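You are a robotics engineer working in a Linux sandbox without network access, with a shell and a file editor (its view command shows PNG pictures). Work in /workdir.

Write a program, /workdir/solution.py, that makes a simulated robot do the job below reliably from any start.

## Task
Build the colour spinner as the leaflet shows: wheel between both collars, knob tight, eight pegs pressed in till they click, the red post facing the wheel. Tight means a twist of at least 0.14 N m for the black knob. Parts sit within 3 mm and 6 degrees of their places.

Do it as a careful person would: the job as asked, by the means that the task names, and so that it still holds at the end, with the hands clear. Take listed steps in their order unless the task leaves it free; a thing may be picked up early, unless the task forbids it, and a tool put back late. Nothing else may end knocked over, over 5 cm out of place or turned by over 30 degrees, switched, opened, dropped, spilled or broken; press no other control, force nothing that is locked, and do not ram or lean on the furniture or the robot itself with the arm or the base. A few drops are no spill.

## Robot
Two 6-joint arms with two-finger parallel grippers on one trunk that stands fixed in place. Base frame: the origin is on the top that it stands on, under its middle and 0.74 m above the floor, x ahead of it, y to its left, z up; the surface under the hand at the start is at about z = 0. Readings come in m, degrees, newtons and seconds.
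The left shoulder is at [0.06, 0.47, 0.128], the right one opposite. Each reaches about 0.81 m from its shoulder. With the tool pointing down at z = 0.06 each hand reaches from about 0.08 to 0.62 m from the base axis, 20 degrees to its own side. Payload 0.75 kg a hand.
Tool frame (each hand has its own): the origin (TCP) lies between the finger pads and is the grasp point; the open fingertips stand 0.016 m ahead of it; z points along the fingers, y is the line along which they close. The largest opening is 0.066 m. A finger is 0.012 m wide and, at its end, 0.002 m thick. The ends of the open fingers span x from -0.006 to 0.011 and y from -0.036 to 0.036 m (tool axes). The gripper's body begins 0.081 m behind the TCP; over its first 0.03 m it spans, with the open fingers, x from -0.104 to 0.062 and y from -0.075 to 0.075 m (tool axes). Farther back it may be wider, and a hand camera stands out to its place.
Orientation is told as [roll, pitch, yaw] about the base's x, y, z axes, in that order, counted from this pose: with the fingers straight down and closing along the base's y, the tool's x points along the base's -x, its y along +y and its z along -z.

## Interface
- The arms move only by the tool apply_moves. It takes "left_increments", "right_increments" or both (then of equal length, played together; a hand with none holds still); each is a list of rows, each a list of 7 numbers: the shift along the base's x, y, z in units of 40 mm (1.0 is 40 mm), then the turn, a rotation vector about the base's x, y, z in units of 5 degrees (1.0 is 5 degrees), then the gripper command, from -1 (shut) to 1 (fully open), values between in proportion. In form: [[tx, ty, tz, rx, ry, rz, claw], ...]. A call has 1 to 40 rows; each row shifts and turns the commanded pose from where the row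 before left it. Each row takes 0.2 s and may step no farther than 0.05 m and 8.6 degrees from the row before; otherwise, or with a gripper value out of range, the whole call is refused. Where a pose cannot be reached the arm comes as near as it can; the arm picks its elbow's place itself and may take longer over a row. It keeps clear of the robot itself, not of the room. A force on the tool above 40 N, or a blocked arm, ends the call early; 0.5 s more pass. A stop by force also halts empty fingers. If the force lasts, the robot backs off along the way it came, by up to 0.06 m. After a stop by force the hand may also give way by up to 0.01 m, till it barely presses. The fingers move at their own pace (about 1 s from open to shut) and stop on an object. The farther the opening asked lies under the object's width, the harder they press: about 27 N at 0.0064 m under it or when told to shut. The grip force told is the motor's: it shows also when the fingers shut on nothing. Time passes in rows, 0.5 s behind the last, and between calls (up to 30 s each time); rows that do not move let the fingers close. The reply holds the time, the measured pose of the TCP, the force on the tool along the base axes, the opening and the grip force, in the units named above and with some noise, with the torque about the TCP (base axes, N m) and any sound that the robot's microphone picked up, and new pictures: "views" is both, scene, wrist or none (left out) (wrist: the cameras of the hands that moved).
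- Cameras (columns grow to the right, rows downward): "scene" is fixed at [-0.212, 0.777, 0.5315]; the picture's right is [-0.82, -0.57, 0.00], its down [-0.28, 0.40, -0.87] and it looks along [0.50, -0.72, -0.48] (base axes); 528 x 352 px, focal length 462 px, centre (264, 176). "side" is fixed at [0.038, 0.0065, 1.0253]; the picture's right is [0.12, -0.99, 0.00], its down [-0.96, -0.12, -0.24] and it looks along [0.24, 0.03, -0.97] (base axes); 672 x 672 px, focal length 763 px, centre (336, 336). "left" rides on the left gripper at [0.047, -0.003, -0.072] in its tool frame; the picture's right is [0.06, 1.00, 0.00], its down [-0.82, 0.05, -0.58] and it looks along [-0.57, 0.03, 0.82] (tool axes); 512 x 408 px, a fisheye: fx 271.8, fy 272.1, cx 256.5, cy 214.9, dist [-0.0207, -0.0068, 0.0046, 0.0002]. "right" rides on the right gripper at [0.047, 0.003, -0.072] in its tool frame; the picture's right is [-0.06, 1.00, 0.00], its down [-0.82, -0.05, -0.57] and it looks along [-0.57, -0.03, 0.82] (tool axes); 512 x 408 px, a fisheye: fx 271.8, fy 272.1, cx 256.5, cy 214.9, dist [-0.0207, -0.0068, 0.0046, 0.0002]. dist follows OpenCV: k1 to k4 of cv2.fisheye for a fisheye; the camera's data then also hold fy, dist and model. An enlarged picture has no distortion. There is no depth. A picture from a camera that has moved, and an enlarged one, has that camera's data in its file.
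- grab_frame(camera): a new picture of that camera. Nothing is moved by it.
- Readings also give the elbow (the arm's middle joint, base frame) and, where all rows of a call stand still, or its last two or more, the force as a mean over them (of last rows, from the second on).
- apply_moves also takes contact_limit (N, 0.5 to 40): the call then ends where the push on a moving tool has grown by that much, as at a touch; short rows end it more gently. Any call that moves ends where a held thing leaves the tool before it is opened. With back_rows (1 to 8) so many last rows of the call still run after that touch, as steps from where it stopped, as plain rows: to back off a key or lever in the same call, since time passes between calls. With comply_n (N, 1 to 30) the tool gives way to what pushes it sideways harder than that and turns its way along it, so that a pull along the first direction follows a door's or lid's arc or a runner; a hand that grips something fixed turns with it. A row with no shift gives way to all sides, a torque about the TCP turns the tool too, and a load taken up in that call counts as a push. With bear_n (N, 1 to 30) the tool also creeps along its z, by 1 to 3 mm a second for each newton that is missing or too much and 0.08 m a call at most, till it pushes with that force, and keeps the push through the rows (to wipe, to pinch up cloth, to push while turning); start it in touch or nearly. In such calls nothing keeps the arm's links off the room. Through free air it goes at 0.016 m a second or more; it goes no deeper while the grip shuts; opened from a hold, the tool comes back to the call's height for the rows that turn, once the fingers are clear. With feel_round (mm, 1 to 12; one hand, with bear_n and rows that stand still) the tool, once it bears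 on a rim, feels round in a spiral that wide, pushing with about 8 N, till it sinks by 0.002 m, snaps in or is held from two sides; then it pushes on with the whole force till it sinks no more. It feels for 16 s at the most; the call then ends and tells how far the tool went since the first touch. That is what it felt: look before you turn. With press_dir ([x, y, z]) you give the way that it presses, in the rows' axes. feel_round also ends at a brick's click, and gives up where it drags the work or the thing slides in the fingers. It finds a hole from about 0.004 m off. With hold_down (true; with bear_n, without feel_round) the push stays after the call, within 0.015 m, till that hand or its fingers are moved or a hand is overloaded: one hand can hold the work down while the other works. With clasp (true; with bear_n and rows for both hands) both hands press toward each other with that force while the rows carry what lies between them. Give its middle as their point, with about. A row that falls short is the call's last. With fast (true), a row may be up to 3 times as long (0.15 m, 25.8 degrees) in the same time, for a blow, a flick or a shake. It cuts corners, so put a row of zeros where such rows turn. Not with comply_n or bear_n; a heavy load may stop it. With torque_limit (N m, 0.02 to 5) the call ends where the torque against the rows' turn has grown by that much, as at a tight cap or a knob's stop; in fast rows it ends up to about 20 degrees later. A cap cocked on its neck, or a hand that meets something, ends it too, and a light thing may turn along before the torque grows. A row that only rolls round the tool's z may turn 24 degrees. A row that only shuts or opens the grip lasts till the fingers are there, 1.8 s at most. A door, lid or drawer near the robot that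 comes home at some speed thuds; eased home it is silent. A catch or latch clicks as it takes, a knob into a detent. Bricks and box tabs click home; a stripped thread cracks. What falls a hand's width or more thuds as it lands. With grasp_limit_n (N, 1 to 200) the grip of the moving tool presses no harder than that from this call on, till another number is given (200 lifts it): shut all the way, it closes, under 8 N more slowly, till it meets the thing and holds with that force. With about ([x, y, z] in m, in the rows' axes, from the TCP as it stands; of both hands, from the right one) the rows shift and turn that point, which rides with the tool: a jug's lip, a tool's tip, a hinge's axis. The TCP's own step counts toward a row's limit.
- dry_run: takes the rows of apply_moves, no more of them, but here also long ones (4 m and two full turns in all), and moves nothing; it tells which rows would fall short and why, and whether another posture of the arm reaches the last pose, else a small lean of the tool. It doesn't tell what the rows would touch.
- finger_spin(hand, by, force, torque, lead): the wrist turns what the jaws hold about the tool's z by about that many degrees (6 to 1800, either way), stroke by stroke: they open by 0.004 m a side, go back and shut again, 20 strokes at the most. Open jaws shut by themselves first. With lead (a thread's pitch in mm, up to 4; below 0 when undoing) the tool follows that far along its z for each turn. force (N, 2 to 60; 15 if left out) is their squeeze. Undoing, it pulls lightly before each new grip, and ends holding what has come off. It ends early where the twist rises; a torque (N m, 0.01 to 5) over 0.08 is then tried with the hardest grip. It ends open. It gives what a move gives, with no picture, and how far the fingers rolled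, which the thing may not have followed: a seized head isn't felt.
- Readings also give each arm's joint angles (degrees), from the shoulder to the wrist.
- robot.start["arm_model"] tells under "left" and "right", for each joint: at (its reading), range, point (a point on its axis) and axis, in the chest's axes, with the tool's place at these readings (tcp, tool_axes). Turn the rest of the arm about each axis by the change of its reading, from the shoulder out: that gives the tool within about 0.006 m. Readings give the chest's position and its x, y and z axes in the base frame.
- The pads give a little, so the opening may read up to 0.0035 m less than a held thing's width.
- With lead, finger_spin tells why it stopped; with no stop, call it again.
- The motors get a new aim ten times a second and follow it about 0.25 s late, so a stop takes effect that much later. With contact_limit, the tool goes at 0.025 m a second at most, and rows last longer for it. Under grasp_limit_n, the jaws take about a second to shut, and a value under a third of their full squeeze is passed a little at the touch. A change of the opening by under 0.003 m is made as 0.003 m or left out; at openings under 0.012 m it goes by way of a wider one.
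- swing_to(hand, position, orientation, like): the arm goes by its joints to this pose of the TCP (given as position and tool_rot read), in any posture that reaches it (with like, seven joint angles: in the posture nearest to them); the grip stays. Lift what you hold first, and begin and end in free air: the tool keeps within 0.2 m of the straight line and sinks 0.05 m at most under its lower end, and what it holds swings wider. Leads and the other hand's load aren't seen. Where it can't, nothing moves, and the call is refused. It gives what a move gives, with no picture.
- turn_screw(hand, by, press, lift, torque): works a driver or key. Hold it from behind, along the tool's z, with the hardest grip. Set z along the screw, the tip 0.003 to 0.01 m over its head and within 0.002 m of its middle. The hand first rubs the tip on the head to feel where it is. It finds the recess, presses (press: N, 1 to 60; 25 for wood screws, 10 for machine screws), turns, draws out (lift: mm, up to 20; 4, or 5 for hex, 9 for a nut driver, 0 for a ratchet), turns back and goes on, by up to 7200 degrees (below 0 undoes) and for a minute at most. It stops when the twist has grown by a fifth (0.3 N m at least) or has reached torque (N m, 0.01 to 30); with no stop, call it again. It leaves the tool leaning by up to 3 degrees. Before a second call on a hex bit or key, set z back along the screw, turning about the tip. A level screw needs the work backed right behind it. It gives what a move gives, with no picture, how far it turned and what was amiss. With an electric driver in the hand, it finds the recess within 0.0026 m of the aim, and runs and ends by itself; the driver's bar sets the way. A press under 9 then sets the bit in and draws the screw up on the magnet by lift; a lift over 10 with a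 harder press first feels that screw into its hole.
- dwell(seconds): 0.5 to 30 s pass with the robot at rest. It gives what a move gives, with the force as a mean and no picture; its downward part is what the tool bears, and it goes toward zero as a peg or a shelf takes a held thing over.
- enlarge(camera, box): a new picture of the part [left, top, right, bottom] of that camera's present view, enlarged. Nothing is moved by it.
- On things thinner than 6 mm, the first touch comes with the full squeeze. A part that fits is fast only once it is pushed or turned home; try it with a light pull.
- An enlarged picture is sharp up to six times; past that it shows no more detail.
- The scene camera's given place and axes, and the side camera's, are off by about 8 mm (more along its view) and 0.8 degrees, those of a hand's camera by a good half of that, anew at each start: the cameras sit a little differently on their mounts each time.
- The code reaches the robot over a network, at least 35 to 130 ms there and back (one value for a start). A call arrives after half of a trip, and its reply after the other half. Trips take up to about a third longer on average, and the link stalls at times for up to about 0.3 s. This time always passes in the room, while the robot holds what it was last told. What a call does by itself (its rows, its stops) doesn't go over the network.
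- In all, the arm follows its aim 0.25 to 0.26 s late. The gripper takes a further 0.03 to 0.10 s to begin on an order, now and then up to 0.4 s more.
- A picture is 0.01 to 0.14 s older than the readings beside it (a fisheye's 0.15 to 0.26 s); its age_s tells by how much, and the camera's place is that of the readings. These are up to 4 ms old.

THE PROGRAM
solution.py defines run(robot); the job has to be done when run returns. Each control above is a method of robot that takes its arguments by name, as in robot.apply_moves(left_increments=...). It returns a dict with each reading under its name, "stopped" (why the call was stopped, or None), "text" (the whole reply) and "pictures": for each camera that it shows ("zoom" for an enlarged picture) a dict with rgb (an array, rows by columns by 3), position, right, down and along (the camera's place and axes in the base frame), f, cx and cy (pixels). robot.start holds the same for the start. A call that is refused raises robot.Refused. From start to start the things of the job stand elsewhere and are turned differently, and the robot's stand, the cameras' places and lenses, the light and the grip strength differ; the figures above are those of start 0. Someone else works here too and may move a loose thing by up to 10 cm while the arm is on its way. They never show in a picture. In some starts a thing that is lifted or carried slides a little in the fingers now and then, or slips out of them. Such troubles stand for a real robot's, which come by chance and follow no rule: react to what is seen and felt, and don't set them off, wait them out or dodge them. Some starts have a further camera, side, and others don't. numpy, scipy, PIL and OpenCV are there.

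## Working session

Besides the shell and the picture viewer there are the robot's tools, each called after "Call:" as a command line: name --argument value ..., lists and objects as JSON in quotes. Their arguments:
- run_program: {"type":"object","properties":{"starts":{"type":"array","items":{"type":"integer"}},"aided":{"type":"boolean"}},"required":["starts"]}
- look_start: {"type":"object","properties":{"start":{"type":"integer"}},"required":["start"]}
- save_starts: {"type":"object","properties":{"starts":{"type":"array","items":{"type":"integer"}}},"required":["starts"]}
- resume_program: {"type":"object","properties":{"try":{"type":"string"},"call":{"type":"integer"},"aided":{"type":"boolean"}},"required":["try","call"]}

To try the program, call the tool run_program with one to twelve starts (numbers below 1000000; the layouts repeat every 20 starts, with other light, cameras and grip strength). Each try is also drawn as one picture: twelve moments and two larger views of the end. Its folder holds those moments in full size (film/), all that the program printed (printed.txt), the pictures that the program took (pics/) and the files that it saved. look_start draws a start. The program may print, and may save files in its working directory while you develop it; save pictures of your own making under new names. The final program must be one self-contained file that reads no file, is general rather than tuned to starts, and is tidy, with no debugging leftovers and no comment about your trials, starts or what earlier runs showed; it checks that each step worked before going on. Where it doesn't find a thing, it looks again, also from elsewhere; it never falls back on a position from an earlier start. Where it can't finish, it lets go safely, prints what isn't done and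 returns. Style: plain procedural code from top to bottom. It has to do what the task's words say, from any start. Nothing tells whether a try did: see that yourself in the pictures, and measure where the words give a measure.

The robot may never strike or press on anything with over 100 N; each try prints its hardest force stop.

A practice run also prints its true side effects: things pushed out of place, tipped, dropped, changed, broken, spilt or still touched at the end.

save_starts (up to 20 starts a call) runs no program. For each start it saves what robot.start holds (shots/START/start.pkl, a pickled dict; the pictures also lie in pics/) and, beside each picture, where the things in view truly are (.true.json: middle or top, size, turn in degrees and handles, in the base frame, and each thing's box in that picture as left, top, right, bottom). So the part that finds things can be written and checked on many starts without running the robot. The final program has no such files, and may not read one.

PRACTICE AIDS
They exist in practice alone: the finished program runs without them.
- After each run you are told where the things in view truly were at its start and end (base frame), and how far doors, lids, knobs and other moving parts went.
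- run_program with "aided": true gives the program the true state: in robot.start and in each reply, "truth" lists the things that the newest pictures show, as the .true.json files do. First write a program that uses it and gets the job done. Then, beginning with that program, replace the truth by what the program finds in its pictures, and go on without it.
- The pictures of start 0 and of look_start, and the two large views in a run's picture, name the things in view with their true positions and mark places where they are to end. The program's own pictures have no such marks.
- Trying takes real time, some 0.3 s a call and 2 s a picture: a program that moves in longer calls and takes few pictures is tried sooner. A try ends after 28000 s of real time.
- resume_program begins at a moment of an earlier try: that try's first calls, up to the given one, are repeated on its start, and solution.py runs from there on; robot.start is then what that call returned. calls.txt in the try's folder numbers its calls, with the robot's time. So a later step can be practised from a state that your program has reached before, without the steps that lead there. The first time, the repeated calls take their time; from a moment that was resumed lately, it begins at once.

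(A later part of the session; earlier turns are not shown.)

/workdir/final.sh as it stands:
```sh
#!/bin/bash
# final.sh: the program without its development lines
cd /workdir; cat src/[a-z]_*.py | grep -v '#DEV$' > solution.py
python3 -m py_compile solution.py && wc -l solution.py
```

```bash
cd /workdir && ./final.sh && python3 lint.py | head -30 && sed -n 1,420p solution.py
```

```text
1882 solution.py
unused local base_outline {'eye'}
unused local wheel_outline {'eye'}
no docstring: ['untwist', 'raised', 'upright', 'upside_down', 'leaning', 'heading', 'wrap', 'unit', 'wrist_offset', 'tool_reading', 'sample', 'line', 'circle', 'rectangle', 'joined', 'block', 'finger_outline', 'board_outline', 'board_details', 'base_outline', 'base_details', 'wheel_outline', 'wheel_details', 'require', 'begin', 'middle', 'top_of', 'open_holes', 'other', 'azimuth', 'holding', 'held_pose', 'seated', 'nearest_hole', 'run']
"""Builds the colour spinner: collar, wheel, collar, knob, eight pegs, red post.

The hand cameras find everything by fitting the things' outlines to the edges in their pictures.
Each fit also corrects the arms' calibration. A part is looked at before it is taken, in the
fingers and over its place, and again once it is fitted. A step that goes wrong is begun anew.

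Lengths are in metres and angles in radians; a pose is a 4 x 4 matrix.
"""
from functools import cache

import cv2
import numpy as np
from scipy.spatial.transform import Rotation

DEG = np.pi / 180
UP = np.array([0.0, 0.0, 1.0])
inv = np.linalg.inv
norm = np.linalg.norm


# ---------------------------------------------------------------- poses

def pose(shift=(0, 0, 0), turn=(0, 0, 0)):
    """The pose with this position and this rotation vector."""
    result = np.eye(4)
    result[:3, :3] = cv2.Rodrigues(np.array(turn, float))[0]
    result[:3, 3] = shift
    return result


def flat(x, y, z=0.0, yaw=0.0):
    """The pose of something that stands upright."""
    return pose((x, y, z), (0, 0, yaw))


def twist(six):
    """The pose that a shift and a rotation vector, in one row, stand for."""
    return pose(six[:3], six[3:])


def untwist(frame):
    return np.r_[frame[:3, 3], Rotation.from_matrix(frame[:3, :3]).as_rotvec()]


def carry(frame, points):
    """Points that are given in a frame, as seen from outside it."""
    return np.asarray(points, float) @ frame[:3, :3].T + frame[:3, 3]


def raised(frame, height):
    return flat(0, 0, height) @ frame


def upright(frame):
    return frame[2, 2] > 0.87


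def upside_down(frame):
    return frame[2, 2] < -0.9


def leaning(frame):
    return upright(frame) and frame[2, 2] < 0.99


def covariance(spreads, axes=np.eye(4)):
    """The covariance of a twist that has these spreads along and about the axes of a pose."""
    turn = np.kron(np.eye(2), axes[:3, :3])
    return turn @ np.diag(np.square(spreads)) @ turn.T


def heading(vector):
    return np.arctan2(vector[1], vector[0])


def wrap(angle, period=2 * np.pi):
    return (angle + period / 2) % period - period / 2


def unit(vectors):
    return vectors / (norm(vectors, axis=-1, keepdims=True) + 1e-12)


# ---------------------------------------------------------------- the arms' geometry

SHOULDER = {'left': np.array([0.06, 0.47, 0.128]), 'right': np.array([0.06, -0.47, 0.128])}
UPPER_ARM, ELBOW_OFFSET, FOREARM, HAND = 0.3, 0.05955, 0.3, 0.1997
FLANGE = pose((HAND, 0, 0), (0, 90 * DEG, 0))
FINGERS_DOWN = pose(turn=(0, np.pi, 0))


def grasp_pose(point, yaw, lean=0.0, pad=(0.004, 0, 0.016)):
    """The tool's pose with its fingertips at a point, leaning so that they point along `yaw`."""
    return flat(*point, yaw) @ pose(turn=(0, -lean, 0)) @ FINGERS_DOWN @ inv(pose(pad))


def facing(tool):
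    """The yaw of a tool's pose, as grasp_pose takes it."""
    return heading(tool[:, 1]) - 90 * DEG


def forward(side, q):
    """The tool's pose at these joint angles."""
    return (pose(SHOULDER[side], (0, 0, q[0])) @ pose(turn=(0, q[1], 0))
            @ pose((ELBOW_OFFSET, 0, UPPER_ARM), (0, q[2] - 90 * DEG, 0))
            @ pose((FOREARM, 0, 0), (q[3], 0, 0)) @ pose(turn=(0, q[4], 0))
            @ pose(turn=(q[5], 0, 0)) @ FLANGE)


def wrist_offset(side, tool):
    return tool[:3, 3] - HAND * tool[:3, 2] - SHOULDER[side]


def joints(side, tool):
    """The joint angles, elbow up, that bring the tool to this pose."""
    wrist = wrist_offset(side, tool)
    upper, span = np.hypot(UPPER_ARM, ELBOW_OFFSET), norm(wrist)
    crook = np.arctan2(ELBOW_OFFSET, UPPER_ARM)
    lift = np.arccos(np.clip((upper**2 + span**2 - FOREARM**2) / (2 * upper * span), -1, 1))
    bend = np.arccos(np.clip((span**2 - upper**2 - FOREARM**2) / (2 * upper * FOREARM), -1, 1))
    q = [heading(wrist), np.arccos(wrist[2] / span) - lift - crook, bend + crook]
    rest = inv(flat(0, 0, 0, q[0]) @ pose(turn=(0, q[1] + q[2] - 90 * DEG, 0))) @ tool @ inv(FLANGE)
    return np.r_[q, np.arctan2(rest[1, 0], -rest[2, 0]), np.arccos(np.clip(rest[0, 0], -1, 1)),
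                 np.arctan2(rest[0, 1], rest[0, 2])]


def tool_reading(reply, side):
    turn = Rotation.from_euler('xyz', reply[side + '_tool_rot'], degrees=True).as_rotvec()
    return pose(reply[side + '_position'], turn) @ FINGERS_DOWN


# ---------------------------------------------------------------- pictures and edges

def prepared(picture):
    """A picture with its camera's told pose and the colour layers that the searches use."""
    shot = dict(picture)
    shot['told'] = np.eye(4)
    shot['told'][:3, :3] = Rotation.from_matrix(
        np.array([picture['right'], picture['down'], picture['along']]).T).as_matrix()
    shot['told'][:3, 3] = picture['position']
    rgb = picture['rgb'].astype(np.float32)
    shot['plain'] = rgb * np.float32(100 / np.percentile(rgb[:200, 100:400], 75))
    red, green, blue = np.log(cv2.GaussianBlur(shot['plain'], (0, 0), 1) + 6).transpose(2, 0, 1)
    shot['tints'] = np.dstack([blue - red, red + blue - 2 * green, green])
    rows, columns = np.indices(red.shape)
    shot['free'] = np.hypot(columns - shot['cx'], rows - shot['cy']) < 284
    return shot


def project(shot, points):
    """Pixels of points that are given in the fisheye camera's frame."""
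    radius = np.hypot(points[:, 0], points[:, 1]) + 1e-12
    angle = np.arctan2(radius, points[:, 2])
    scale = angle * np.polyval([*shot['dist'][::-1], 1], angle**2) / radius
    return points[:, :2] * scale[:, None] * [shot['f'], shot['fy']] + [shot['cx'], shot['cy']]


def sample(image, pixels):
    pixels = pixels.astype(np.float32)
    return cv2.remap(image, pixels[..., 0], pixels[..., 1], cv2.INTER_LINEAR,
                     borderMode=cv2.BORDER_REPLICATE)


def in_view(shot, pixels):
    """Which pixels lie in the picture and are not covered by the fingers."""
    height, width = shot['free'].shape
    column, row = np.moveaxis(np.round(pixels).astype(int), -1, 0)
    inside = (column > 2) & (row > 2) & (column < width - 3) & (row < height - 3)
    return inside & shot['free'][np.clip(row, 0, height - 1), np.clip(column, 0, width - 1)]


def find_edges(shot, pixels, normals, reach, tint):
    """How far along each normal the nearest strong edge lies, and its strength.

    Wide searches go by the step in the tints; where `tint` is given, only by steps of that kind.
    """
    wide = reach > 3
    pitch = max(0.5, reach / 8)
    steps = np.arange(-reach / pitch - 4, reach / pitch + 4.1) * pitch
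    along = normals[:, ::-1] * [-1, 1]
    profiles = sum(sample(shot['tints' if wide else 'plain'],
                          (pixels + k * 2 * pitch * along)[:, None] + steps[:, None] * normals[:, None])
                   for k in (-1, 0, 1)) / 3
    rise = (profiles[:, :-4] + profiles[:, 1:-3] - profiles[:, 3:-1] - profiles[:, 4:]) / 2
    if not wide:
        strength = norm(rise, axis=2)
    elif tint is None:
        strength = norm(rise * [100, 100, 60], axis=2)
    else:
        strength = np.clip(rise @ tint, 0, None) * 100
    steps, index = steps[2:-2], np.arange(len(pixels))
    best = np.argmax(strength * np.exp(-0.5 * (steps / reach)**2), axis=1)
    for _ in range(3):
        best = np.clip(best, 1, len(steps) - 2)
        best += np.argmax([strength[index, best + k] for k in (-1, 0, 1)], axis=0) - 1
    peaked = (best > 0) & (best < len(steps) - 1)
    best = np.clip(best, 1, len(steps) - 2)
    before, peak, after = (strength[index, best + k] for k in (-1, 0, 1))
    fraction = 0.5 * (before - after) / np.minimum(before - 2 * peak + after, -1e-6)
    return steps[best] + pitch * np.clip(fraction, -1, 1), peak * peaked


def fit_outline(shot, outline, seen, doubt, reaches, tint=None, start=None):
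    """Moves a thing's outline onto the picture's edges.

    `seen` is the thing's expected pose in the camera's frame and `doubt` the covariance of that
    pose, as a twist in the thing's own frame. Returns the twist that fits, its covariance, the
    share of the outline in view that lies on an edge, and how many points do.
    """
    shift = np.zeros(6) if start is None else np.array(start, float)
    prior = inv(doubt)
    for reach in reaches:
        frame = seen @ twist(shift)
        points, tangents = outline(inv(frame)[:3, 3])
        pixels = project(shot, carry(frame, points))
        normals = unit(project(shot, carry(frame, points + 1e-4 * tangents)) - pixels)[:, ::-1] * [-1, 1]
        offsets, strength = find_edges(shot, pixels, normals, reach, tint)
        shown = in_view(shot, pixels) & in_view(shot, pixels + offsets[:, None] * normals)
        trust = shown * np.clip((strength - 4) / 12, 0, 1)
        slopes = np.stack([((project(shot, carry(seen @ twist(shift + step), points)) - pixels)
                            * normals).sum(1) / 1e-5 for step in 1e-5 * np.eye(6)], axis=1)
        change = np.zeros(6)
        for width in np.array([4, 2, 1.4, 1, 1]) * max(0.35, reach / 6):
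            weights = trust / (1 + ((offsets - slopes @ change) / width)**2) / (3 * width)**2
            information = prior + slopes.T @ (weights[:, None] * slopes)
            change = np.linalg.solve(information, slopes.T @ (weights * offsets) - prior @ shift)
        shift += change
    hits = (trust > 0.25) & (abs(offsets - slopes @ change) < 0.9)
    return shift, inv(information), hits.sum() / max(shown.sum(), 1), hits.sum()


# An outline is a pair of arrays: points, and the directions in which it runs through them.

def line(start, end, count):
    start, end = np.array(start, float), np.array(end, float)
    shares = (np.arange(count) + 0.5) / count
    return start + shares[:, None] * (end - start), np.tile(unit(end - start), (count, 1))


def circle(centre, radius, count, first=0.0, last=2 * np.pi):
    angles = first + (last - first) * (np.arange(count) + 0.5) / count
    cos, sin, zero = np.cos(angles), np.sin(angles), np.zeros(count)
    return centre + radius * np.c_[cos, sin, zero], np.c_[-sin, cos, zero]


def rectangle(centre, length, width, count):
    corners = centre + np.array([[1, 1, 0], [-1, 1, 0], [-1, -1, 0], [1, -1, 0]]) * [length, width, 0] / 2
    return joined([line(corners[k - 1], corners[k], count) for k in range(4)])


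def joined(outlines):
    return tuple(np.vstack(column) for column in zip(*outlines))


def lathe(*profile, sides=36):
    """Points on a round body, from pairs of height and radius."""
    return np.vstack([circle((0, 0, height), radius, sides)[0] for height, radius in profile])


def block(length, width, bottom, top):
    return np.array([[x * length / 2, y * width / 2, z] for x in (-1, 1) for y in (-1, 1) for z in (bottom, top)])


def silhouette(body, eye, count):
    """The outline of a convex body as seen from the eye, anticlockwise."""
    rays = body - eye
    ahead = unit(rays.mean(0))
    across = unit(np.cross(ahead, [0.3, 0.5, 0.1]))
    plane = rays @ np.c_[np.cross(ahead, across), across] / (rays @ ahead)[:, None]
    first = cv2.convexHull(np.float32(plane * 1000), returnPoints=False)[:, 0]
    second = np.roll(first, -1)
    lengths = norm(plane[second] - plane[first], axis=1)
    marks = (np.arange(count) + 0.5) / count * lengths.sum()
    k = np.searchsorted(np.cumsum(lengths), marks)
    edges = body[second[k]] - body[first[k]]
    return body[second[k]] - ((np.cumsum(lengths)[k] - marks) / lengths[k])[:, None] * edges, unit(edges)


def silhouettes(bodies, eye, count):
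    """The outline of several convex bodies together."""
    outlines, kept = [silhouette(body, eye, count) for body in bodies], []
    for points, tangents in outlines:
        bare = np.ones(count, bool)
        for rim, way in outlines:
            if rim is not points:
                bare &= ((points - eye) @ unit(np.cross(rim - eye, way)).T).max(1) > 0.0003
        kept.append((points[bare], tangents[bare]))
    return joined(kept)


# ---------------------------------------------------------------- shapes
# Each thing's frame lies in the middle of the face that it stands on, with z up.

BOARD_SIZE, BOARD_TOP = (0.22, 0.17), 0.014
PEG_PLACES = [np.array([x, y, BOARD_TOP]) for x in (0.0675, 0.0225, -0.0225, -0.0675) for y in (-0.058, -0.010)]
POST_PLACE = np.array([-0.087, 0.050, BOARD_TOP])

BASE_SIZE, BASE_TOP = (0.23, 0.19), 0.024
SPINDLE = np.array([-0.015, 0, 0])
SOCKET = np.array([0.093, 0, BASE_TOP])

WHEEL_RADIUS, DISC, HUB_RADIUS, HUB_TOP = 0.085, 0.0105, 0.016, 0.032
HOLE_RING, HOLE_RADIUS, SECTOR_RADIUS = 0.0693, 0.00345, 0.063
SECTORS = np.array([(40, 80, 190), (215, 210, 205), (45, 135, 65), (215, 115, 40),
                    (115, 55, 160), (45, 45, 45), (175, 35, 35), (215, 180, 35)], float)
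TRAY_FLOOR = 0.006

PEG_BODY = lathe((0, 0.0065), (0.0175, 0.0065), (0.0188, 0.0056), (0.0196, 0.0035), (0.02, 0.0005))
STUD = lathe((0.079, 0.005), (0.080, 0.005), (0.090, 0.0027), (0.091, 0.0017)) + SPINDLE

# A finger's edges at no opening: along the inner face, across the tip, along the back.
FINGER = np.array([[-22.9, 6.2, -45], [-0.6, 0, 16], [7.4, 0, 16], [9.2, 1.86, 16], [14.3, 13.4, -10]]) / 1000


def finger_outline(opening):
    edges = []
    for sign in (-1, 1):
        root, low, high, corner, back = (FINGER + [0, opening / 2, 0]) * [1, sign, 1]
        for start, end, count, trim in ((root, low, 24, 0.05), (low, high, 8, 0.2), (corner, back, 16, 0.08)):
            points, tangents = line(start + trim * (end - start), end - trim * (end - start), count)
            edges.append((points, -sign * tangents))
    return joined(edges)


def finger_patches(opening):
    """Polygons in the tool's frame that cover the two fingers as the hand's camera sees them."""
    corners = np.array([[-31, 8, -68], *(FINGER * 1000), [20, 13, -20], [27, 32, -25], [20, 70, -68]]) / 1000
    rim = joined([line(corners[k - 1], corners[k], 12) for k in range(len(corners))])[0]
    return [(rim + [0, opening / 2, 0]) * [1, sign, 1] for sign in (-1, 1)]


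def board_outline(eye):
    return silhouette(block(*BOARD_SIZE, 0, BOARD_TOP), eye, 140)


def board_details(eye):
    return joined([board_outline(eye)] + [circle(place, HOLE_RADIUS, 12) if k in job['bare'] else
                                          silhouette(PEG_BODY + place, eye, 16) for k, place in enumerate(PEG_PLACES)])


def base_outline(eye):
    return rectangle(BASE_TOP * UP, *BASE_SIZE, 40)


def base_details(eye):
    return joined([base_outline(eye), rectangle(SOCKET, 0.0155, 0.0155, 5), silhouette(STUD, eye, 24)])


def hole(number):
    """The middle of one of the wheel's eight holes."""
    return np.array([HOLE_RING * np.cos(number * 45 * DEG), HOLE_RING * np.sin(number * 45 * DEG), DISC])


def spokes(aside):
    """The straight borders of the coloured sectors, each shifted sideways by these lengths."""
    return [line(*carry(flat(0, 0, DISC, k * 45 * DEG), [(0.024, shift, 0), (0.061, shift, 0)]), 5)
            for k in range(8) for shift in aside]


WHEEL_ARCS = [circle(DISC * UP, SECTOR_RADIUS, 10, (45 * k + 4) * DEG, (45 * k + 41) * DEG) for k in range(8)]
WHEEL_OUTLINE = joined(WHEEL_ARCS + spokes([0]) + [circle(DISC * UP, WHEEL_RADIUS, 50)])
WHEEL_DETAILS = joined(WHEEL_ARCS + [circle(hole(k), HOLE_RADIUS, 16) for k in range(8)])
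WHEEL_DISC = lathe((0, WHEEL_RADIUS), (DISC, WHEEL_RADIUS), sides=72)


def wheel_outline(eye):
    return WHEEL_OUTLINE


def wheel_details(eye):
    return joined([WHEEL_DETAILS, silhouette(WHEEL_DISC, eye, 80)])


def slab_pattern(size, tint):
    """What a rectangle that stands out by this tint looks like from above."""
    def pattern(x, y):
        depth = np.minimum(size[0] / 2 - abs(x), size[1] / 2 - abs(y))
        return (np.clip(depth / 0.006, -1, 1) * (abs(depth) < 0.018))[..., None] * tint, abs(depth) < 0.018
    return pattern


def wheel_pattern(x, y):
    """What the coloured sectors look like from above."""
    red, green, blue = np.log(SECTORS[(np.arctan2(y, x) // (45 * DEG)).astype(int) % 8]).transpose(2, 0, 1)
    return (np.dstack([blue - red, red + blue - 2 * green, 0 * red]),
            (np.hypot(x, y) > 0.025) & (np.hypot(x, y) < SECTOR_RADIUS))


TEAL, WALNUT = np.array([1.0, 0, 0]), np.array([0, 2.0, 0])

# pattern: for the first search; face: the height of its top; tint: how it stands out;
# outline, details: its edges as seen from an eye, for the coarse and the fine fit; extent: points on its rim.
BIG = {
    'board': dict(pattern=slab_pattern(BOARD_SIZE, TEAL), face=BOARD_TOP, tint=TEAL,
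                  outline=board_outline, details=board_details, extent=rectangle(BOARD_TOP * UP, *BOARD_SIZE, 6)[0]),
    'base': dict(pattern=slab_pattern(BASE_SIZE, WALNUT), face=BASE_TOP, tint=WALNUT,
                 outline=base_outline, details=base_details, extent=rectangle(BASE_TOP * UP, *BASE_SIZE, 6)[0]),
    'wheel': dict(pattern=wheel_pattern, face=DISC, tint=None,
                  outline=wheel_outline, details=wheel_details, extent=circle(DISC * UP, WHEEL_RADIUS, 24)[0]),
}


def top_view(shot, height, centre, half, pitch):
    """Where the points of a level square fall in the picture, and the points themselves."""
    ticks = np.arange(-round(half / pitch), round(half / pitch) + 1) * pitch
    points = np.stack([*np.meshgrid(centre[0] + ticks, centre[1] + ticks),
                       np.full((len(ticks),) * 2, height)], axis=-1)
    return project(shot, carry(inv(camera(shot)), points.reshape(-1, 3))).reshape(len(ticks), -1, 2), points


def search(shot, name, floor, centre, half):
    """The likeliest poses of the board, the base or the wheel near a point, best first."""
    pitch, size = 0.004, 0.172
    pixels, points = top_view(shot, floor + BIG[name]['face'], centre, half + size, pitch)
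    valid = np.float32(in_view(shot, pixels))[..., None]
    tints = sample(shot['tints'], pixels)
    if name != 'wheel':
        usual = np.median(tints[valid[..., 0] > 0], axis=0)
        tints = np.clip(tints, usual - [0.2, 0.2, 1], usual + [0.8, 0.3, 1]).astype(np.float32)
    filled = cv2.GaussianBlur(tints * valid, (0, 0), 4) / (cv2.GaussianBlur(valid, (0, 0), 4)[..., None] + 1e-9)
```

```bash
cd /workdir && sed -n 420,930p solution.py
```

```text
    filled = cv2.GaussianBlur(tints * valid, (0, 0), 4) / (cv2.GaussianBlur(valid, (0, 0), 4)[..., None] + 1e-9)
    tints = np.where(valid > 0, tints, filled)
    margin = round(size / pitch)
    x, y = np.meshgrid(*[np.arange(-margin, margin + 1) * pitch] * 2)
    yaws, scores = np.arange(0, 360, 6) * DEG, []
    for yaw in yaws:
        values, area = BIG[name]['pattern'](x * np.cos(yaw) + y * np.sin(yaw), y * np.cos(yaw) - x * np.sin(yaw))
        template = np.float32((values - values[area].mean(0)) * area[..., None])
        scores.append(cv2.matchTemplate(tints, template, cv2.TM_CCORR))
    scores, found = np.array(scores), []
    for _ in range(4):
        k, row, column = np.unravel_index(np.argmax(scores), scores.shape)
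        found.append(flat(*points[row + margin, column + margin, :2], floor, yaws[k]))
        scores[abs(wrap(yaws - yaws[k])) < 20 * DEG, max(row - 6, 0):row + 7, max(column - 6, 0):column + 7] = -np.inf
    return found


# ---------------------------------------------------------------- what the program knows

FULL_OPENING = 0.066
STIFFNESS = np.array([43, 260, 330, 15, 70, 15])  # of the joints, in N m per radian
BLOCKS = {'left': np.arange(0, 12), 'right': np.arange(12, 24),
          'board': np.arange(24, 30), 'base': np.arange(30, 36), 'wheel': np.arange(36, 42)}
ARM_DOUBT = np.r_[np.array([1.5, 0.8, 0.8, 3, 2.2, 3]) * DEG, [0.0006] * 3, [0.3 * DEG] * 3]
FAST, SLOW = 0.03, 0.004  # lengths of a row

job = {}     # the robot, how far the job has got, and the covariance of all that is in doubt
arms = {}    # for each arm its readings, its commanded pose, its calibration and what it holds
things = {}  # poses of the board, the base and the wheel


class Trouble(Exception):
    """Something did not go as planned."""


def require(condition, otherwise):
    if not condition:
        raise Trouble(otherwise)


def begin(robot):
    job.update(robot=robot, doubt=np.zeros((42, 42)), done=0, mounted=False, snapped=False,
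               pegs=[],       # the wheel's holes that have their peg
               bare=set(),    # the board's holes that have none
               loose={kind: [] for kind in ('collar', 'knob', 'peg', 'post')},
               left_at=None,  # where a part was last let go or lost
               upset=False)   # whether it may have fallen
    things.clear()
    for side in SHOULDER:
        arms[side] = dict(command=tool_reading(robot.start, side), asked=FULL_OPENING, error=np.zeros(12),
                          bias=np.zeros(6), way=np.zeros(6), mount=None, held=None, aim_known=False)
        job['doubt'][np.ix_(BLOCKS[side], BLOCKS[side])] = arm_doubt(side)
    note(robot.start)


def arm_doubt(side):
    """The covariance of an arm's errors: degrees in the joints, yet only millimetres at the tool."""
    doubt, tool = np.diag(ARM_DOUBT**2), grasp_pose((0.33, 0.2 if side == 'left' else -0.2, 0.1), 0)
    slopes = np.array([(true_pose(side, tool, step) - tool)[:3, 3] / 1e-5 for step in 1e-5 * np.eye(12)])
    return inv(inv(doubt) + slopes @ slopes.T / 0.003**2)


def note(reply):
    """Takes in a reply's readings and sounds."""
    heard = reply['text'].partition('heard:')[2].split('\n')[0]
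    job['snapped'] = (job['snapped'] or 'snap' in heard or 'click' in heard) and 'pop' not in heard
    for side, arm in arms.items():
        arm.update(reading=tool_reading(reply, side), opening=reply[side + '_grip_width'],
                   angles=list(reply[side + '_joint angles']))
    return reply


def true_pose(side, reading=None, error=None):
    """Where the tool truly is: the joints' readings are off by constant angles."""
    reading = arms[side]['reading'] if reading is None else reading
    error = arms[side]['error'] if error is None else error
    return forward(side, joints(side, reading) + error[:6]) @ twist(error[6:])


def wanted_joints(side, tool):
    """The readings of the joints when the tool is truly at this pose."""
    error = arms[side]['error']
    return joints(side, tool @ inv(twist(error[6:]))) - error[:6]


# ---------------------------------------------------------------- moving

def slack(q):
    """How far gravity pulls each joint off its aim, and how far friction holds it back."""
    elbow = ELBOW_OFFSET * np.cos(q[1]) + UPPER_ARM * np.sin(q[1])
    forearm = FOREARM * np.sin(q[1] + q[2])
    sag = np.array([0, 3.0 * elbow + 2.0 * forearm, 2.1 * forearm, 0, 0, 0])
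    return sag * DEG, np.array([0.27, 0.42 + 1.4 * max(elbow, 0), 0.5, 0.17, 0.17, 0.3]) * DEG


def give(side, q, force):
    """How far the joints' aims have to lead for the fingertips to press down with this force."""
    heights = [carry(forward(side, q + step), (0.004, 0, 0.016))[2] for step in 1e-5 * np.eye(7, 6, -1)]
    return -force * (heights[1:] - heights[0]) / 1e-5 / STIFFNESS


def rows_to(side, goal):
    """Rows that take the commanded pose to a goal, in the whole steps that the robot counts in."""
    arm, rows = arms[side], []
    while not rows or count > 1:
        shift = goal[:3, 3] - arm['command'][:3, 3]
        turn = untwist(goal @ inv(arm['command']))[3:] / DEG
        count = int(max(norm(shift) / 0.048, norm(turn) / 8.3)) + 1
        shift, turn = np.round(shift / count, 4), np.round(turn / count, 2)
        place = arm['command'][:3, 3] + shift
        arm['command'] = pose(turn=turn * DEG) @ arm['command']
        arm['command'][:3, 3] = place
        rows.append([*(shift / 0.04).tolist(), *(turn / 5).tolist(), float(2 * arm['asked'] / FULL_OPENING - 1)])
    return rows


def keep_lead(side):
    """Takes the joints' present lead for granted, so that joints that need not move stay still."""
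    arm = arms[side]
    q = joints(side, arm['reading'])
    sag, friction = slack(q)
    arm['bias'] = joints(side, arm['command']) - q + sag - arm['way'] * friction


def lose_aim(side):
    """After a stop or a call that steers by itself, the commanded pose is only roughly known."""
    arms[side].update(command=arms[side]['reading'], aim_known=False)


def swing_up(side):
    """Lifts the hand a little, by a call that sets its commanded pose outright."""
    arm = arms[side]
    aim = raised(arm['reading'], 0.01)
    angles = Rotation.from_matrix((aim @ FINGERS_DOWN)[:3, :3]).as_euler('xyz', degrees=True).round(1)
    note(job['robot'].swing_to(hand=side, position=aim[:3, 3].tolist(), orientation=angles.tolist(),
                               like=arm['angles']))
    arm.update(command=aim, aim_known=True)


def regain_aim(side):
    """Makes the commanded pose known again, in free air. An arm that has no room to swing is parked first."""
    try:
        if not arms[side]['aim_known']:
            swing_up(side)
    except job['robot'].Refused:
        park(side)
        swing_up(side)


def move(side, *legs, opening=None, rest=0, push=None, **options):
    """Moves the tool through true poses, each given with the length of its steps.

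    The aims lead the joints by their sag and friction. What is still missing at the end of a
    move through free air is remembered and made up for in the next ones. A move that may touch
    something is given `push`: how hard it is to press down, in newtons.
    """
    arm = arms[side]
    arm['asked'] = arm['asked'] if opening is None else opening
    q, rows, free = joints(side, arm['reading']), [], push is None
    for goal, step in legs:
        target = wanted_joints(side, goal)
        origin, start, end = q, forward(side, q)[:3, 3], forward(side, target)[:3, 3]
        count = int(max(norm(end - start), 0.25 * abs(target - q).max()) / step) + 1
        for share in np.arange(1, count + 1) / count:
            between = forward(side, origin + share * (target - origin))
            between[:3, 3] = start + share * (end - start)
            before, q = q, joints(side, between)
            arm['way'] = np.where(abs(q - before) * count > 0.05 * DEG, np.sign(q - before), arm['way'])
            if push:
                arm['way'][1:3] = 1
            sag, friction = slack(q)
            aims = q - sag + arm['way'] * friction + arm['bias'] + give(side, q, push or 0)
            rows += rows_to(side, forward(side, aims))
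    rows += rows_to(side, arm['command']) * rest
    while rows:
        part, rows = rows[:40], rows[40:]
        wanted = {key: value for key, value in options.items() if key != 'views' or not rows}
        reply = note(job['robot'].apply_moves(**{side + '_increments': part}, **wanted))
        if reply['stopped']:
            lose_aim(side)
            require(not free, reply['stopped'].partition(';')[0])
            return reply
        astray = free and arm['aim_known'] and not rows and norm((arm['reading'] - forward(side, q))[:3, 3]) > 0.025
        if astray or 'out of reach' in reply['text']:
            lose_aim(side)
            raise Trouble(f'the {side} arm fell short')
    if free and legs and arm['aim_known'] and legs[-1][1] < FAST:
        arm['bias'] += 0.5 * np.clip(q - joints(side, arm['reading']), -DEG, DEG)
    return reply


# ---------------------------------------------------------------- seeing

def calibrate_fingers(side, shot):
    """Finds the camera's place on the hand from the fingers in its picture."""
    arm = arms[side]
    seen = inv(shot['told']) @ arm['reading']
    outline = finger_outline(arm['opening'])
    fits = [fit_outline(shot, lambda eye: outline, seen, np.diag([0.005] * 3 + [0.008] * 3)**2,
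                        (20, 14, 9, 5, 3, 2), -UP, (x, y, 0, 0, 0, 0))
            for x in (-0.008, -0.003, 0.003, 0.008) for y in (-0.006, 0, 0.006)]
    shift, _, share, _ = max(fits, key=lambda fit: fit[3])
    if share > 0.78:
        arm['mount'] = inv(seen @ twist(shift))


def camera(shot):
    """Where the camera was when it took this picture."""
    return true_pose(shot['side'], shot['reading']) @ arms[shot['side']]['mount']


def cover(shot, points, margin=3):
    """Marks the polygon with these corners, given in the camera's frame, as hidden."""
    mask = cv2.fillPoly(np.zeros(shot['free'].shape, np.uint8), [np.int32(project(shot, points))], 1)
    shot['free'] = shot['free'] & (cv2.dilate(mask, np.ones((2 * margin + 1,) * 2)) == 0)


def cover_body(shot, points):
    """Marks what a convex body with these points, given in the base frame, hides."""
    seen = carry(inv(camera(shot)), points)
    cover(shot, seen[cv2.convexHull(np.float32(project(shot, seen)), returnPoints=False)[:, 0]], 2)


def look(side, *legs, opening=None):
    """Moves, lets the arm come to rest and returns its camera's picture."""
    arm = arms[side]
    reply = move(side, *legs, opening=opening, rest=3, views='wrist')
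    shot = prepared(reply['pictures'][side])
    if arm['mount'] is None:
        calibrate_fingers(side, shot)
        if arm['mount'] is None:
            return None
    shot.update(side=side, reading=arm['reading'])
    for patch in finger_patches(arm['opening']):
        cover(shot, carry(inv(arm['mount']), patch))
    if 'lens' not in arm:
        arm['lens'] = {key: shot[key] for key in ('f', 'fy', 'cx', 'cy', 'dist', 'free')}
    return shot


def visible(shot, points):
    """Which of these points, given in the base frame, the picture shows."""
    return in_view(shot, project(shot, carry(inv(camera(shot)), np.atleast_2d(points))))


def loosen(name, sideways, turn, height=0.0, tilt=0.0):
    """Widens the doubt about a thing's pose."""
    index = BLOCKS[name]
    job['doubt'][index, index] += np.array([sideways, sideways, height, tilt, tilt, turn])**2


def forget(name):
    """Starts afresh with a thing's pose. A wheel that has been lifted may lie askew."""
    job['doubt'][BLOCKS[name], :] = job['doubt'][:, BLOCKS[name]] = 0
    askew = name == 'wheel' and job['done'] > 0 and not job['mounted']
    loosen(name, 0.01, 4 * DEG, *((0.008, 3 * DEG) if askew else (0.001, 0.15 * DEG)))


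def measure(shot, name, guess, reaches):
    """Fits the board, the base or the wheel, and relates the fit to all that is in doubt."""
    side, arm, shape = shot['side'], arms[shot['side']], BIG[name]
    seen = inv(camera(shot)) @ guess
    slopes = np.zeros((6, len(job['doubt'])))
    slopes[:, BLOCKS[name]] = np.eye(6)
    for column, step in zip(BLOCKS[side], 1e-4 * np.eye(12)):
        shifted = true_pose(side, shot['reading'], arm['error'] + step) @ arm['mount']
        slopes[:, column] = untwist(inv(shifted @ seen) @ guess) / 1e-4
    doubt = slopes @ job['doubt'] @ slopes.T + np.diag([0.0003] * 3 + [0.1 * DEG] * 3)**2
    start = fit_outline(shot, shape['outline'], seen, doubt, reaches, shape['tint'])[0]
    shift, left, share, hits = fit_outline(shot, shape['details'], seen, doubt, (4, 3, 2, 2), None, start)
    return dict(guess=guess, shift=shift, doubt=doubt, left=left, slopes=slopes, share=share, hits=hits)


def adopt(name, fit):
    """Lets a fit correct the thing's pose and the arm's calibration."""
    gain = job['doubt'] @ fit['slopes'].T @ inv(fit['doubt'])
    change = gain @ fit['shift']
    job['doubt'] -= gain @ (fit['doubt'] - fit['left']) @ gain.T
    things[name] = fit['guess']
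    for key in things:
        things[key] = things[key] @ twist(change[BLOCKS[key]])
    for side, arm in arms.items():
        arm['error'] = arm['error'] + change[BLOCKS[side]]


def socket_darkness(shot, frame):
    """How much darker the picture is at the base's socket than around it."""
    spots = np.vstack([circle(SOCKET, 0.003, 8)[0], circle(SOCKET, 0.016, 8)[0]])
    pixels = project(shot, carry(inv(camera(shot)) @ frame, spots))
    brightness = sample(shot['tints'], pixels[None])[0, :, 2]
    return (np.median(brightness[8:]) - np.median(brightness[:8])) * in_view(shot, pixels[:8]).all()


def track(shot, name):
    """Looks for a thing where it was last seen, and then as far round as the calibration may be off."""
    fit = measure(shot, name, things[name], (9, 5))
    if fit['share'] < 0.7:
        wider = measure(shot, name, things[name], (20, 14, 9, 5))
        plausible = wider['shift'] @ inv(wider['doubt']) @ wider['shift'] < 30
        if plausible and wider['share'] > 0.7 and wider['hits'] > 1.3 * fit['hits']:
            fit = wider
    good = fit['share'] > 0.55 and fit['hits'] > 30
    if good:
        adopt(name, fit)
    return good


def discover(shot, name, floor, centre, half):
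    """Looks for a thing anywhere near a point."""
    before = job['doubt'].copy()
    forget(name)
    fits = [measure(shot, name, guess, (20, 14, 9, 5)) for guess in search(shot, name, floor, centre, half)]
    if name == 'base':
        fits = [fit for fit in fits if socket_darkness(shot, fit['guess'] @ twist(fit['shift'])) > 0.4]
    fits = [fit for fit in fits if fit['share'] > 0.75 and fit['hits'] > 100]
    if fits:
        adopt(name, max(fits, key=lambda fit: fit['hits']))
    else:
        job['doubt'] = before
    return bool(fits)


# ---------------------------------------------------------------- the small parts

SHAFT = np.vstack([block(0.0138, 0.0126, -0.01, 0.072), block(0.0126, 0.0138, -0.01, 0.072)])
POINTER = np.array([[x, y, z] for z in (0.0645, 0.072)
                    for x, y in ((0, -0.007), (0, 0.007), (0.022, -0.007), (0.022, 0.007), (0.042, 0))])
FINGERTIPS = (0.004, 0, 0.0135)
LEAFLET = 0.46  # the leaflet, with its pictures of the parts, stands farther ahead than this

# bodies: convex pieces; rings: round edges, as height and radius; middle: its height on the axis;
# tipped: rotation vectors, in degrees, of the ways in which it can lie;
# colour: the range of its tints; tint: how it stands out; area: as seen from above;
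# grip, pad: the height on its axis and the point of the tool that meet in a grasp; lean: the best one.
PARTS = {
    'collar': dict(bodies=[lathe((0, 0.012), (0.012, 0.012))], rings=[(0.012, 0.0054), (0.012, 0.012)],
                   middle=0.008, tipped=[(0, 90, 0)],
                   colour=[(-3, -3, 3), (-1.1, -0.62, 7)], tint=np.array([-0.6, -0.6, 0]), area=3.6e-4,
                   width=0.024, grip=0.0085, pad=FINGERTIPS, lean=20),
    'knob': dict(bodies=[lathe((0, 0.009), (0.013, 0.009)),
                         lathe((0.0125, 0.016), (0.025, 0.016), (0.027, 0.008), sides=10)], rings=[],
                 middle=0.018, tipped=[(0, 62, 0), (0, 92, 0), (0, 180, 0)],
                 colour=[(-0.35, -0.2, 0), (0.2, 0.2, 4.1)], tint=-UP, area=8e-4,
                 width=0.031, grip=0.019, pad=(0, 0, 0.002), lean=0),
    'peg': dict(bodies=[PEG_BODY, lathe((0, 0.0033), (-0.0062, 0.0033), (-0.008, 0.0021))], rings=[],
                middle=0.008, tipped=[(0, 90, 0), (0, 0, 0), (0, 180, 0)],
                colour=[(-0.3, -0.16, 4.1), (0.2, 0.2, 7)], tint=UP, area=2.4e-4,
                width=0.013, grip=0.0073, pad=FINGERTIPS, lean=25),
    'post': dict(bodies=[SHAFT, POINTER], rings=[],
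                 middle=0.038, tipped=[(90, 0, 0), (-90, 0, 0), (0, -90, 0), (0, 0, 0)],
                 colour=[(-3, 0.55, 0), (0.2, 4, 7)], tint=np.array([0, 0.8, 0]), area=13e-4,
                 width=0.014, grip=0.047, pad=FINGERTIPS, lean=20),
    'wheel': dict(bodies=[WHEEL_DISC, lathe((DISC, HUB_RADIUS), (HUB_TOP, HUB_RADIUS))],
                  width=0.032, grip=DISC + 0.021, pad=(0.002, 0, 0), lean=0),
}


def surface(kind, frame):
    """Points on a part at this pose."""
    return carry(frame, np.vstack(PARTS[kind]['bodies']))


def middle(kind, frame):
    return carry(frame, PARTS[kind]['middle'] * UP)


def shown_bodies(kind, sunk):
    """A part's convex pieces, less the foot or the pin if that is sunk in a hole."""
    floor = 0 if sunk else -1
    return [np.maximum(body, [-1, -1, floor]) for body in PARTS[kind]['bodies'] if body[:, 2].max() > floor]


def part_outline(kind, sunk=False):
    """The function that gives a part's outline as seen from an eye."""
    if kind == 'wheel':
        return wheel_details
    bodies = shown_bodies(kind, sunk)
    rings = [circle(height * UP, radius, 16) for height, radius in PARTS[kind]['rings']]
    return lambda eye: joined([silhouettes(bodies, eye, 48)] + rings)


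def top_of(name):
    return things[name][2, 3] + BIG[name]['face']


def outside(name, points):
    """How far these points lie outside the board, the base or the wheel, as seen from above."""
    local = carry(inv(things[name]), points)[..., :2]
    if name == 'wheel':
        return norm(local, axis=-1) - WHEEL_RADIUS
    return (abs(local) - np.array(BOARD_SIZE if name == 'board' else BASE_SIZE) / 2).max(-1)


def relief(points, margin=0.0):
    """The height of the table, the board, the base or the wheel under these points."""
    return np.max([top_of(name) * (outside(name, points) < margin) for name in things], axis=0)


def support(point):
    """Which of the big things lies under a point, if any."""
    return next((name for name in things if abs(top_of(name) - relief(point)) < 1e-6), None)


def fit_part(shot, kind, guess, doubt, rise=0.0007):
    """Fits a standing or lying part within about `doubt` of a pose. Returns its pose and how well it fits."""
    seen = inv(camera(shot)) @ guess
    reach = 1.5 * doubt * shot['f'] / norm(seen[:3, 3])
    turn = {'knob': 15 * DEG, 'post': 5 * DEG}.get(kind, 0.001) if upright(guess) else 12 * DEG
    askew, tilt = kind == 'post' and guess[2, 2] < 0.99, 0.5 * DEG
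    if askew:
        rise, tilt = (rise, 3 * DEG) if upright(guess) else (doubt, 1500 * DEG * doubt)
    spread = covariance([doubt, doubt, rise, tilt, tilt, turn], inv(guess))
    outline = part_outline(kind, upright(guess))
    start = fit_outline(shot, outline, seen, spread, [size for size in (20, 14, 9) if size < reach] + [5],
                        PARTS[kind]['tint'])[0]
    shift, _, share, hits = fit_outline(shot, outline, seen, spread, (3, 2, 2), None, start)
    found = guess @ twist(shift) if askew else flat(0, 0, 0, guess[2, :3] @ shift[3:]) @ guess
    found[:3, 3] = carry(guess, shift[:3])
    return found, share * (hits > 20)


def coloured(shot, kind, frame, scale=0.7):
    """The share of a part's outline, drawn in or else widened, that shows the part's colour."""
    seen = inv(camera(shot)) @ frame
    bodies = shown_bodies(kind, upright(frame))
    rims = [silhouette(body, inv(seen)[:3, 3], 24)[0] for body in (bodies if scale < 1 else [np.vstack(bodies)])]
    pixels = project(shot, carry(seen, np.vstack([rim.mean(0) + scale * (rim - rim.mean(0)) for rim in rims])))
    matching = cv2.inRange(sample(shot['tints'], pixels[None]), *PARTS[kind]['colour'])[0] > 0
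    shown = in_view(shot, pixels)
    return (matching & shown).sum() / max(shown.sum(), 0.4 * len(shown))


def blobs(shot, kind, centre, half, thorough):
    """The lines of sight to all patches near a point that have this part's colour and size.

    A thorough search also combs larger patches, as a part may touch a sector of its own colour.
    """
    pixels, points = top_view(shot, centre[2], centre, half, 0.001)
    mask = cv2.inRange(sample(shot['tints'], pixels), *PARTS[kind]['colour']) * in_view(shot, pixels)
    count, labels, stats, _ = cv2.connectedComponentsWithStats(cv2.morphologyEx(mask, cv2.MORPH_OPEN, np.ones((3, 3))))
    sizes = stats[:, cv2.CC_STAT_AREA] * 1e-6 / PARTS[kind]['area']
    found = [points[labels == k].mean(0) for k in range(1, count) if 0.25 < sizes[k] < 3.5]
    for k in range(1, count):
        if thorough and 1.6 < sizes[k] < 0.004 / PARTS[kind]['area']:
            found += list(points[::12, ::12][labels[::12, ::12] == k])
    return [unit(point - camera(shot)[:3, 3]) for point in found]


def at_rest(kind, turn):
    """The pose of a part that is turned like this and lies with its middle over the origin."""
    frame = pose(turn=turn) @ flat(0, 0, -PARTS[kind]['middle'])
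    return raised(frame, -surface(kind, frame)[:, 2].min())


def resting(shot, kind, ray, tipped, yaws):
    """The poses of a part that is tipped like this and rests with its middle on a line of sight."""
    eye, rest, frames = camera(shot)[:3, 3], at_rest(kind, np.array(tipped) * DEG), []
    for floor in [0, *map(top_of, things)]:
        place = eye + ray * (floor + middle(kind, rest)[2] - eye[2]) / ray[2]
        if relief(place, -0.004) - 0.001 < floor < relief(place, 0.004) + 0.001:
            frames += [flat(*place[:2], floor, yaw * DEG) @ rest for yaw in yaws]
    return frames


def open_holes():
    return [k for k in range(8) if k not in job['pegs']]


def sockets(kind):
    """The poses that a loose peg or the post can have upright in a hole."""
    if kind == 'post':
        return [things[name] @ flat(*place, k * 90 * DEG)
                for name, place in (('board', POST_PLACE), ('base', SOCKET)) for k in range(4)]
    places = [carry(things['board'], place) for place in PEG_PLACES]
    if job['mounted']:
        places += [carry(things['wheel'], hole(k) + 0.002 * UP) for k in open_holes()]
    return [flat(*place) for place in places if kind == 'peg']


def post_leans(shot):
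    """The likeliest poses of a post that leans in the board's socket, which is a loose fit."""
    tilts = np.arange(-18, 19, 4.5) * DEG
    guesses = [frame @ pose((0.003 * y, -0.003 * x, 0), (x, y, 0))
               for frame in sockets('post')[:4] for x in tilts for y in tilts if np.hypot(x, y) > 8 * DEG]
    return sorted(guesses, key=lambda guess: -coloured(shot, 'post', guess))[:4]


def scored(shot, kind, guesses, doubt):
    """The poses and scores of the fits that start from these poses and show the part's colour."""
    fits = []
    for frame, share in (fit_part(shot, kind, guess, doubt) for guess in guesses if visible(shot, middle(kind, guess))):
        points = surface(kind, frame)
        hidden = 1 - visible(shot, points).mean()
        buried = not upright(frame) and (relief(points, -0.003) - points[:, 2]).max() > 0.005
        score = share - 0.3 * hidden - 0.03 * (not upright(frame)) - 0.2 * buried - (0.1 + hidden) * leaning(frame)
        if score > 0.6 and hidden < (0.7 if kind == 'post' else 0.35) and (
                coloured(shot, kind, frame) > (0.6 if kind == 'post' else 0.15)):
            fits.append((frame, score - 0.6 * coloured(shot, kind, frame, 1.3)))
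    return fits


def spot(shot, kind, centre, half=0.17, thorough=False):
    """The poses of the parts of a kind that a picture shows near a point; if thorough, of fallen ones too."""
    eye, apart = camera(shot)[:3, 3], 0.03 if kind == 'post' else 0.8 * PARTS[kind]['width']

    def beside(frame, ray):
        return norm(np.cross(middle(kind, frame) - eye, ray)) < apart

    guesses = sockets(kind) + (post_leans(shot) if kind == 'post' else [])
    fits = scored(shot, kind, [guess for guess in guesses if abs(guess[:3, 3] - centre)[:2].max() < half], 0.004)
    for ray in blobs(shot, kind, centre, half, thorough):
```

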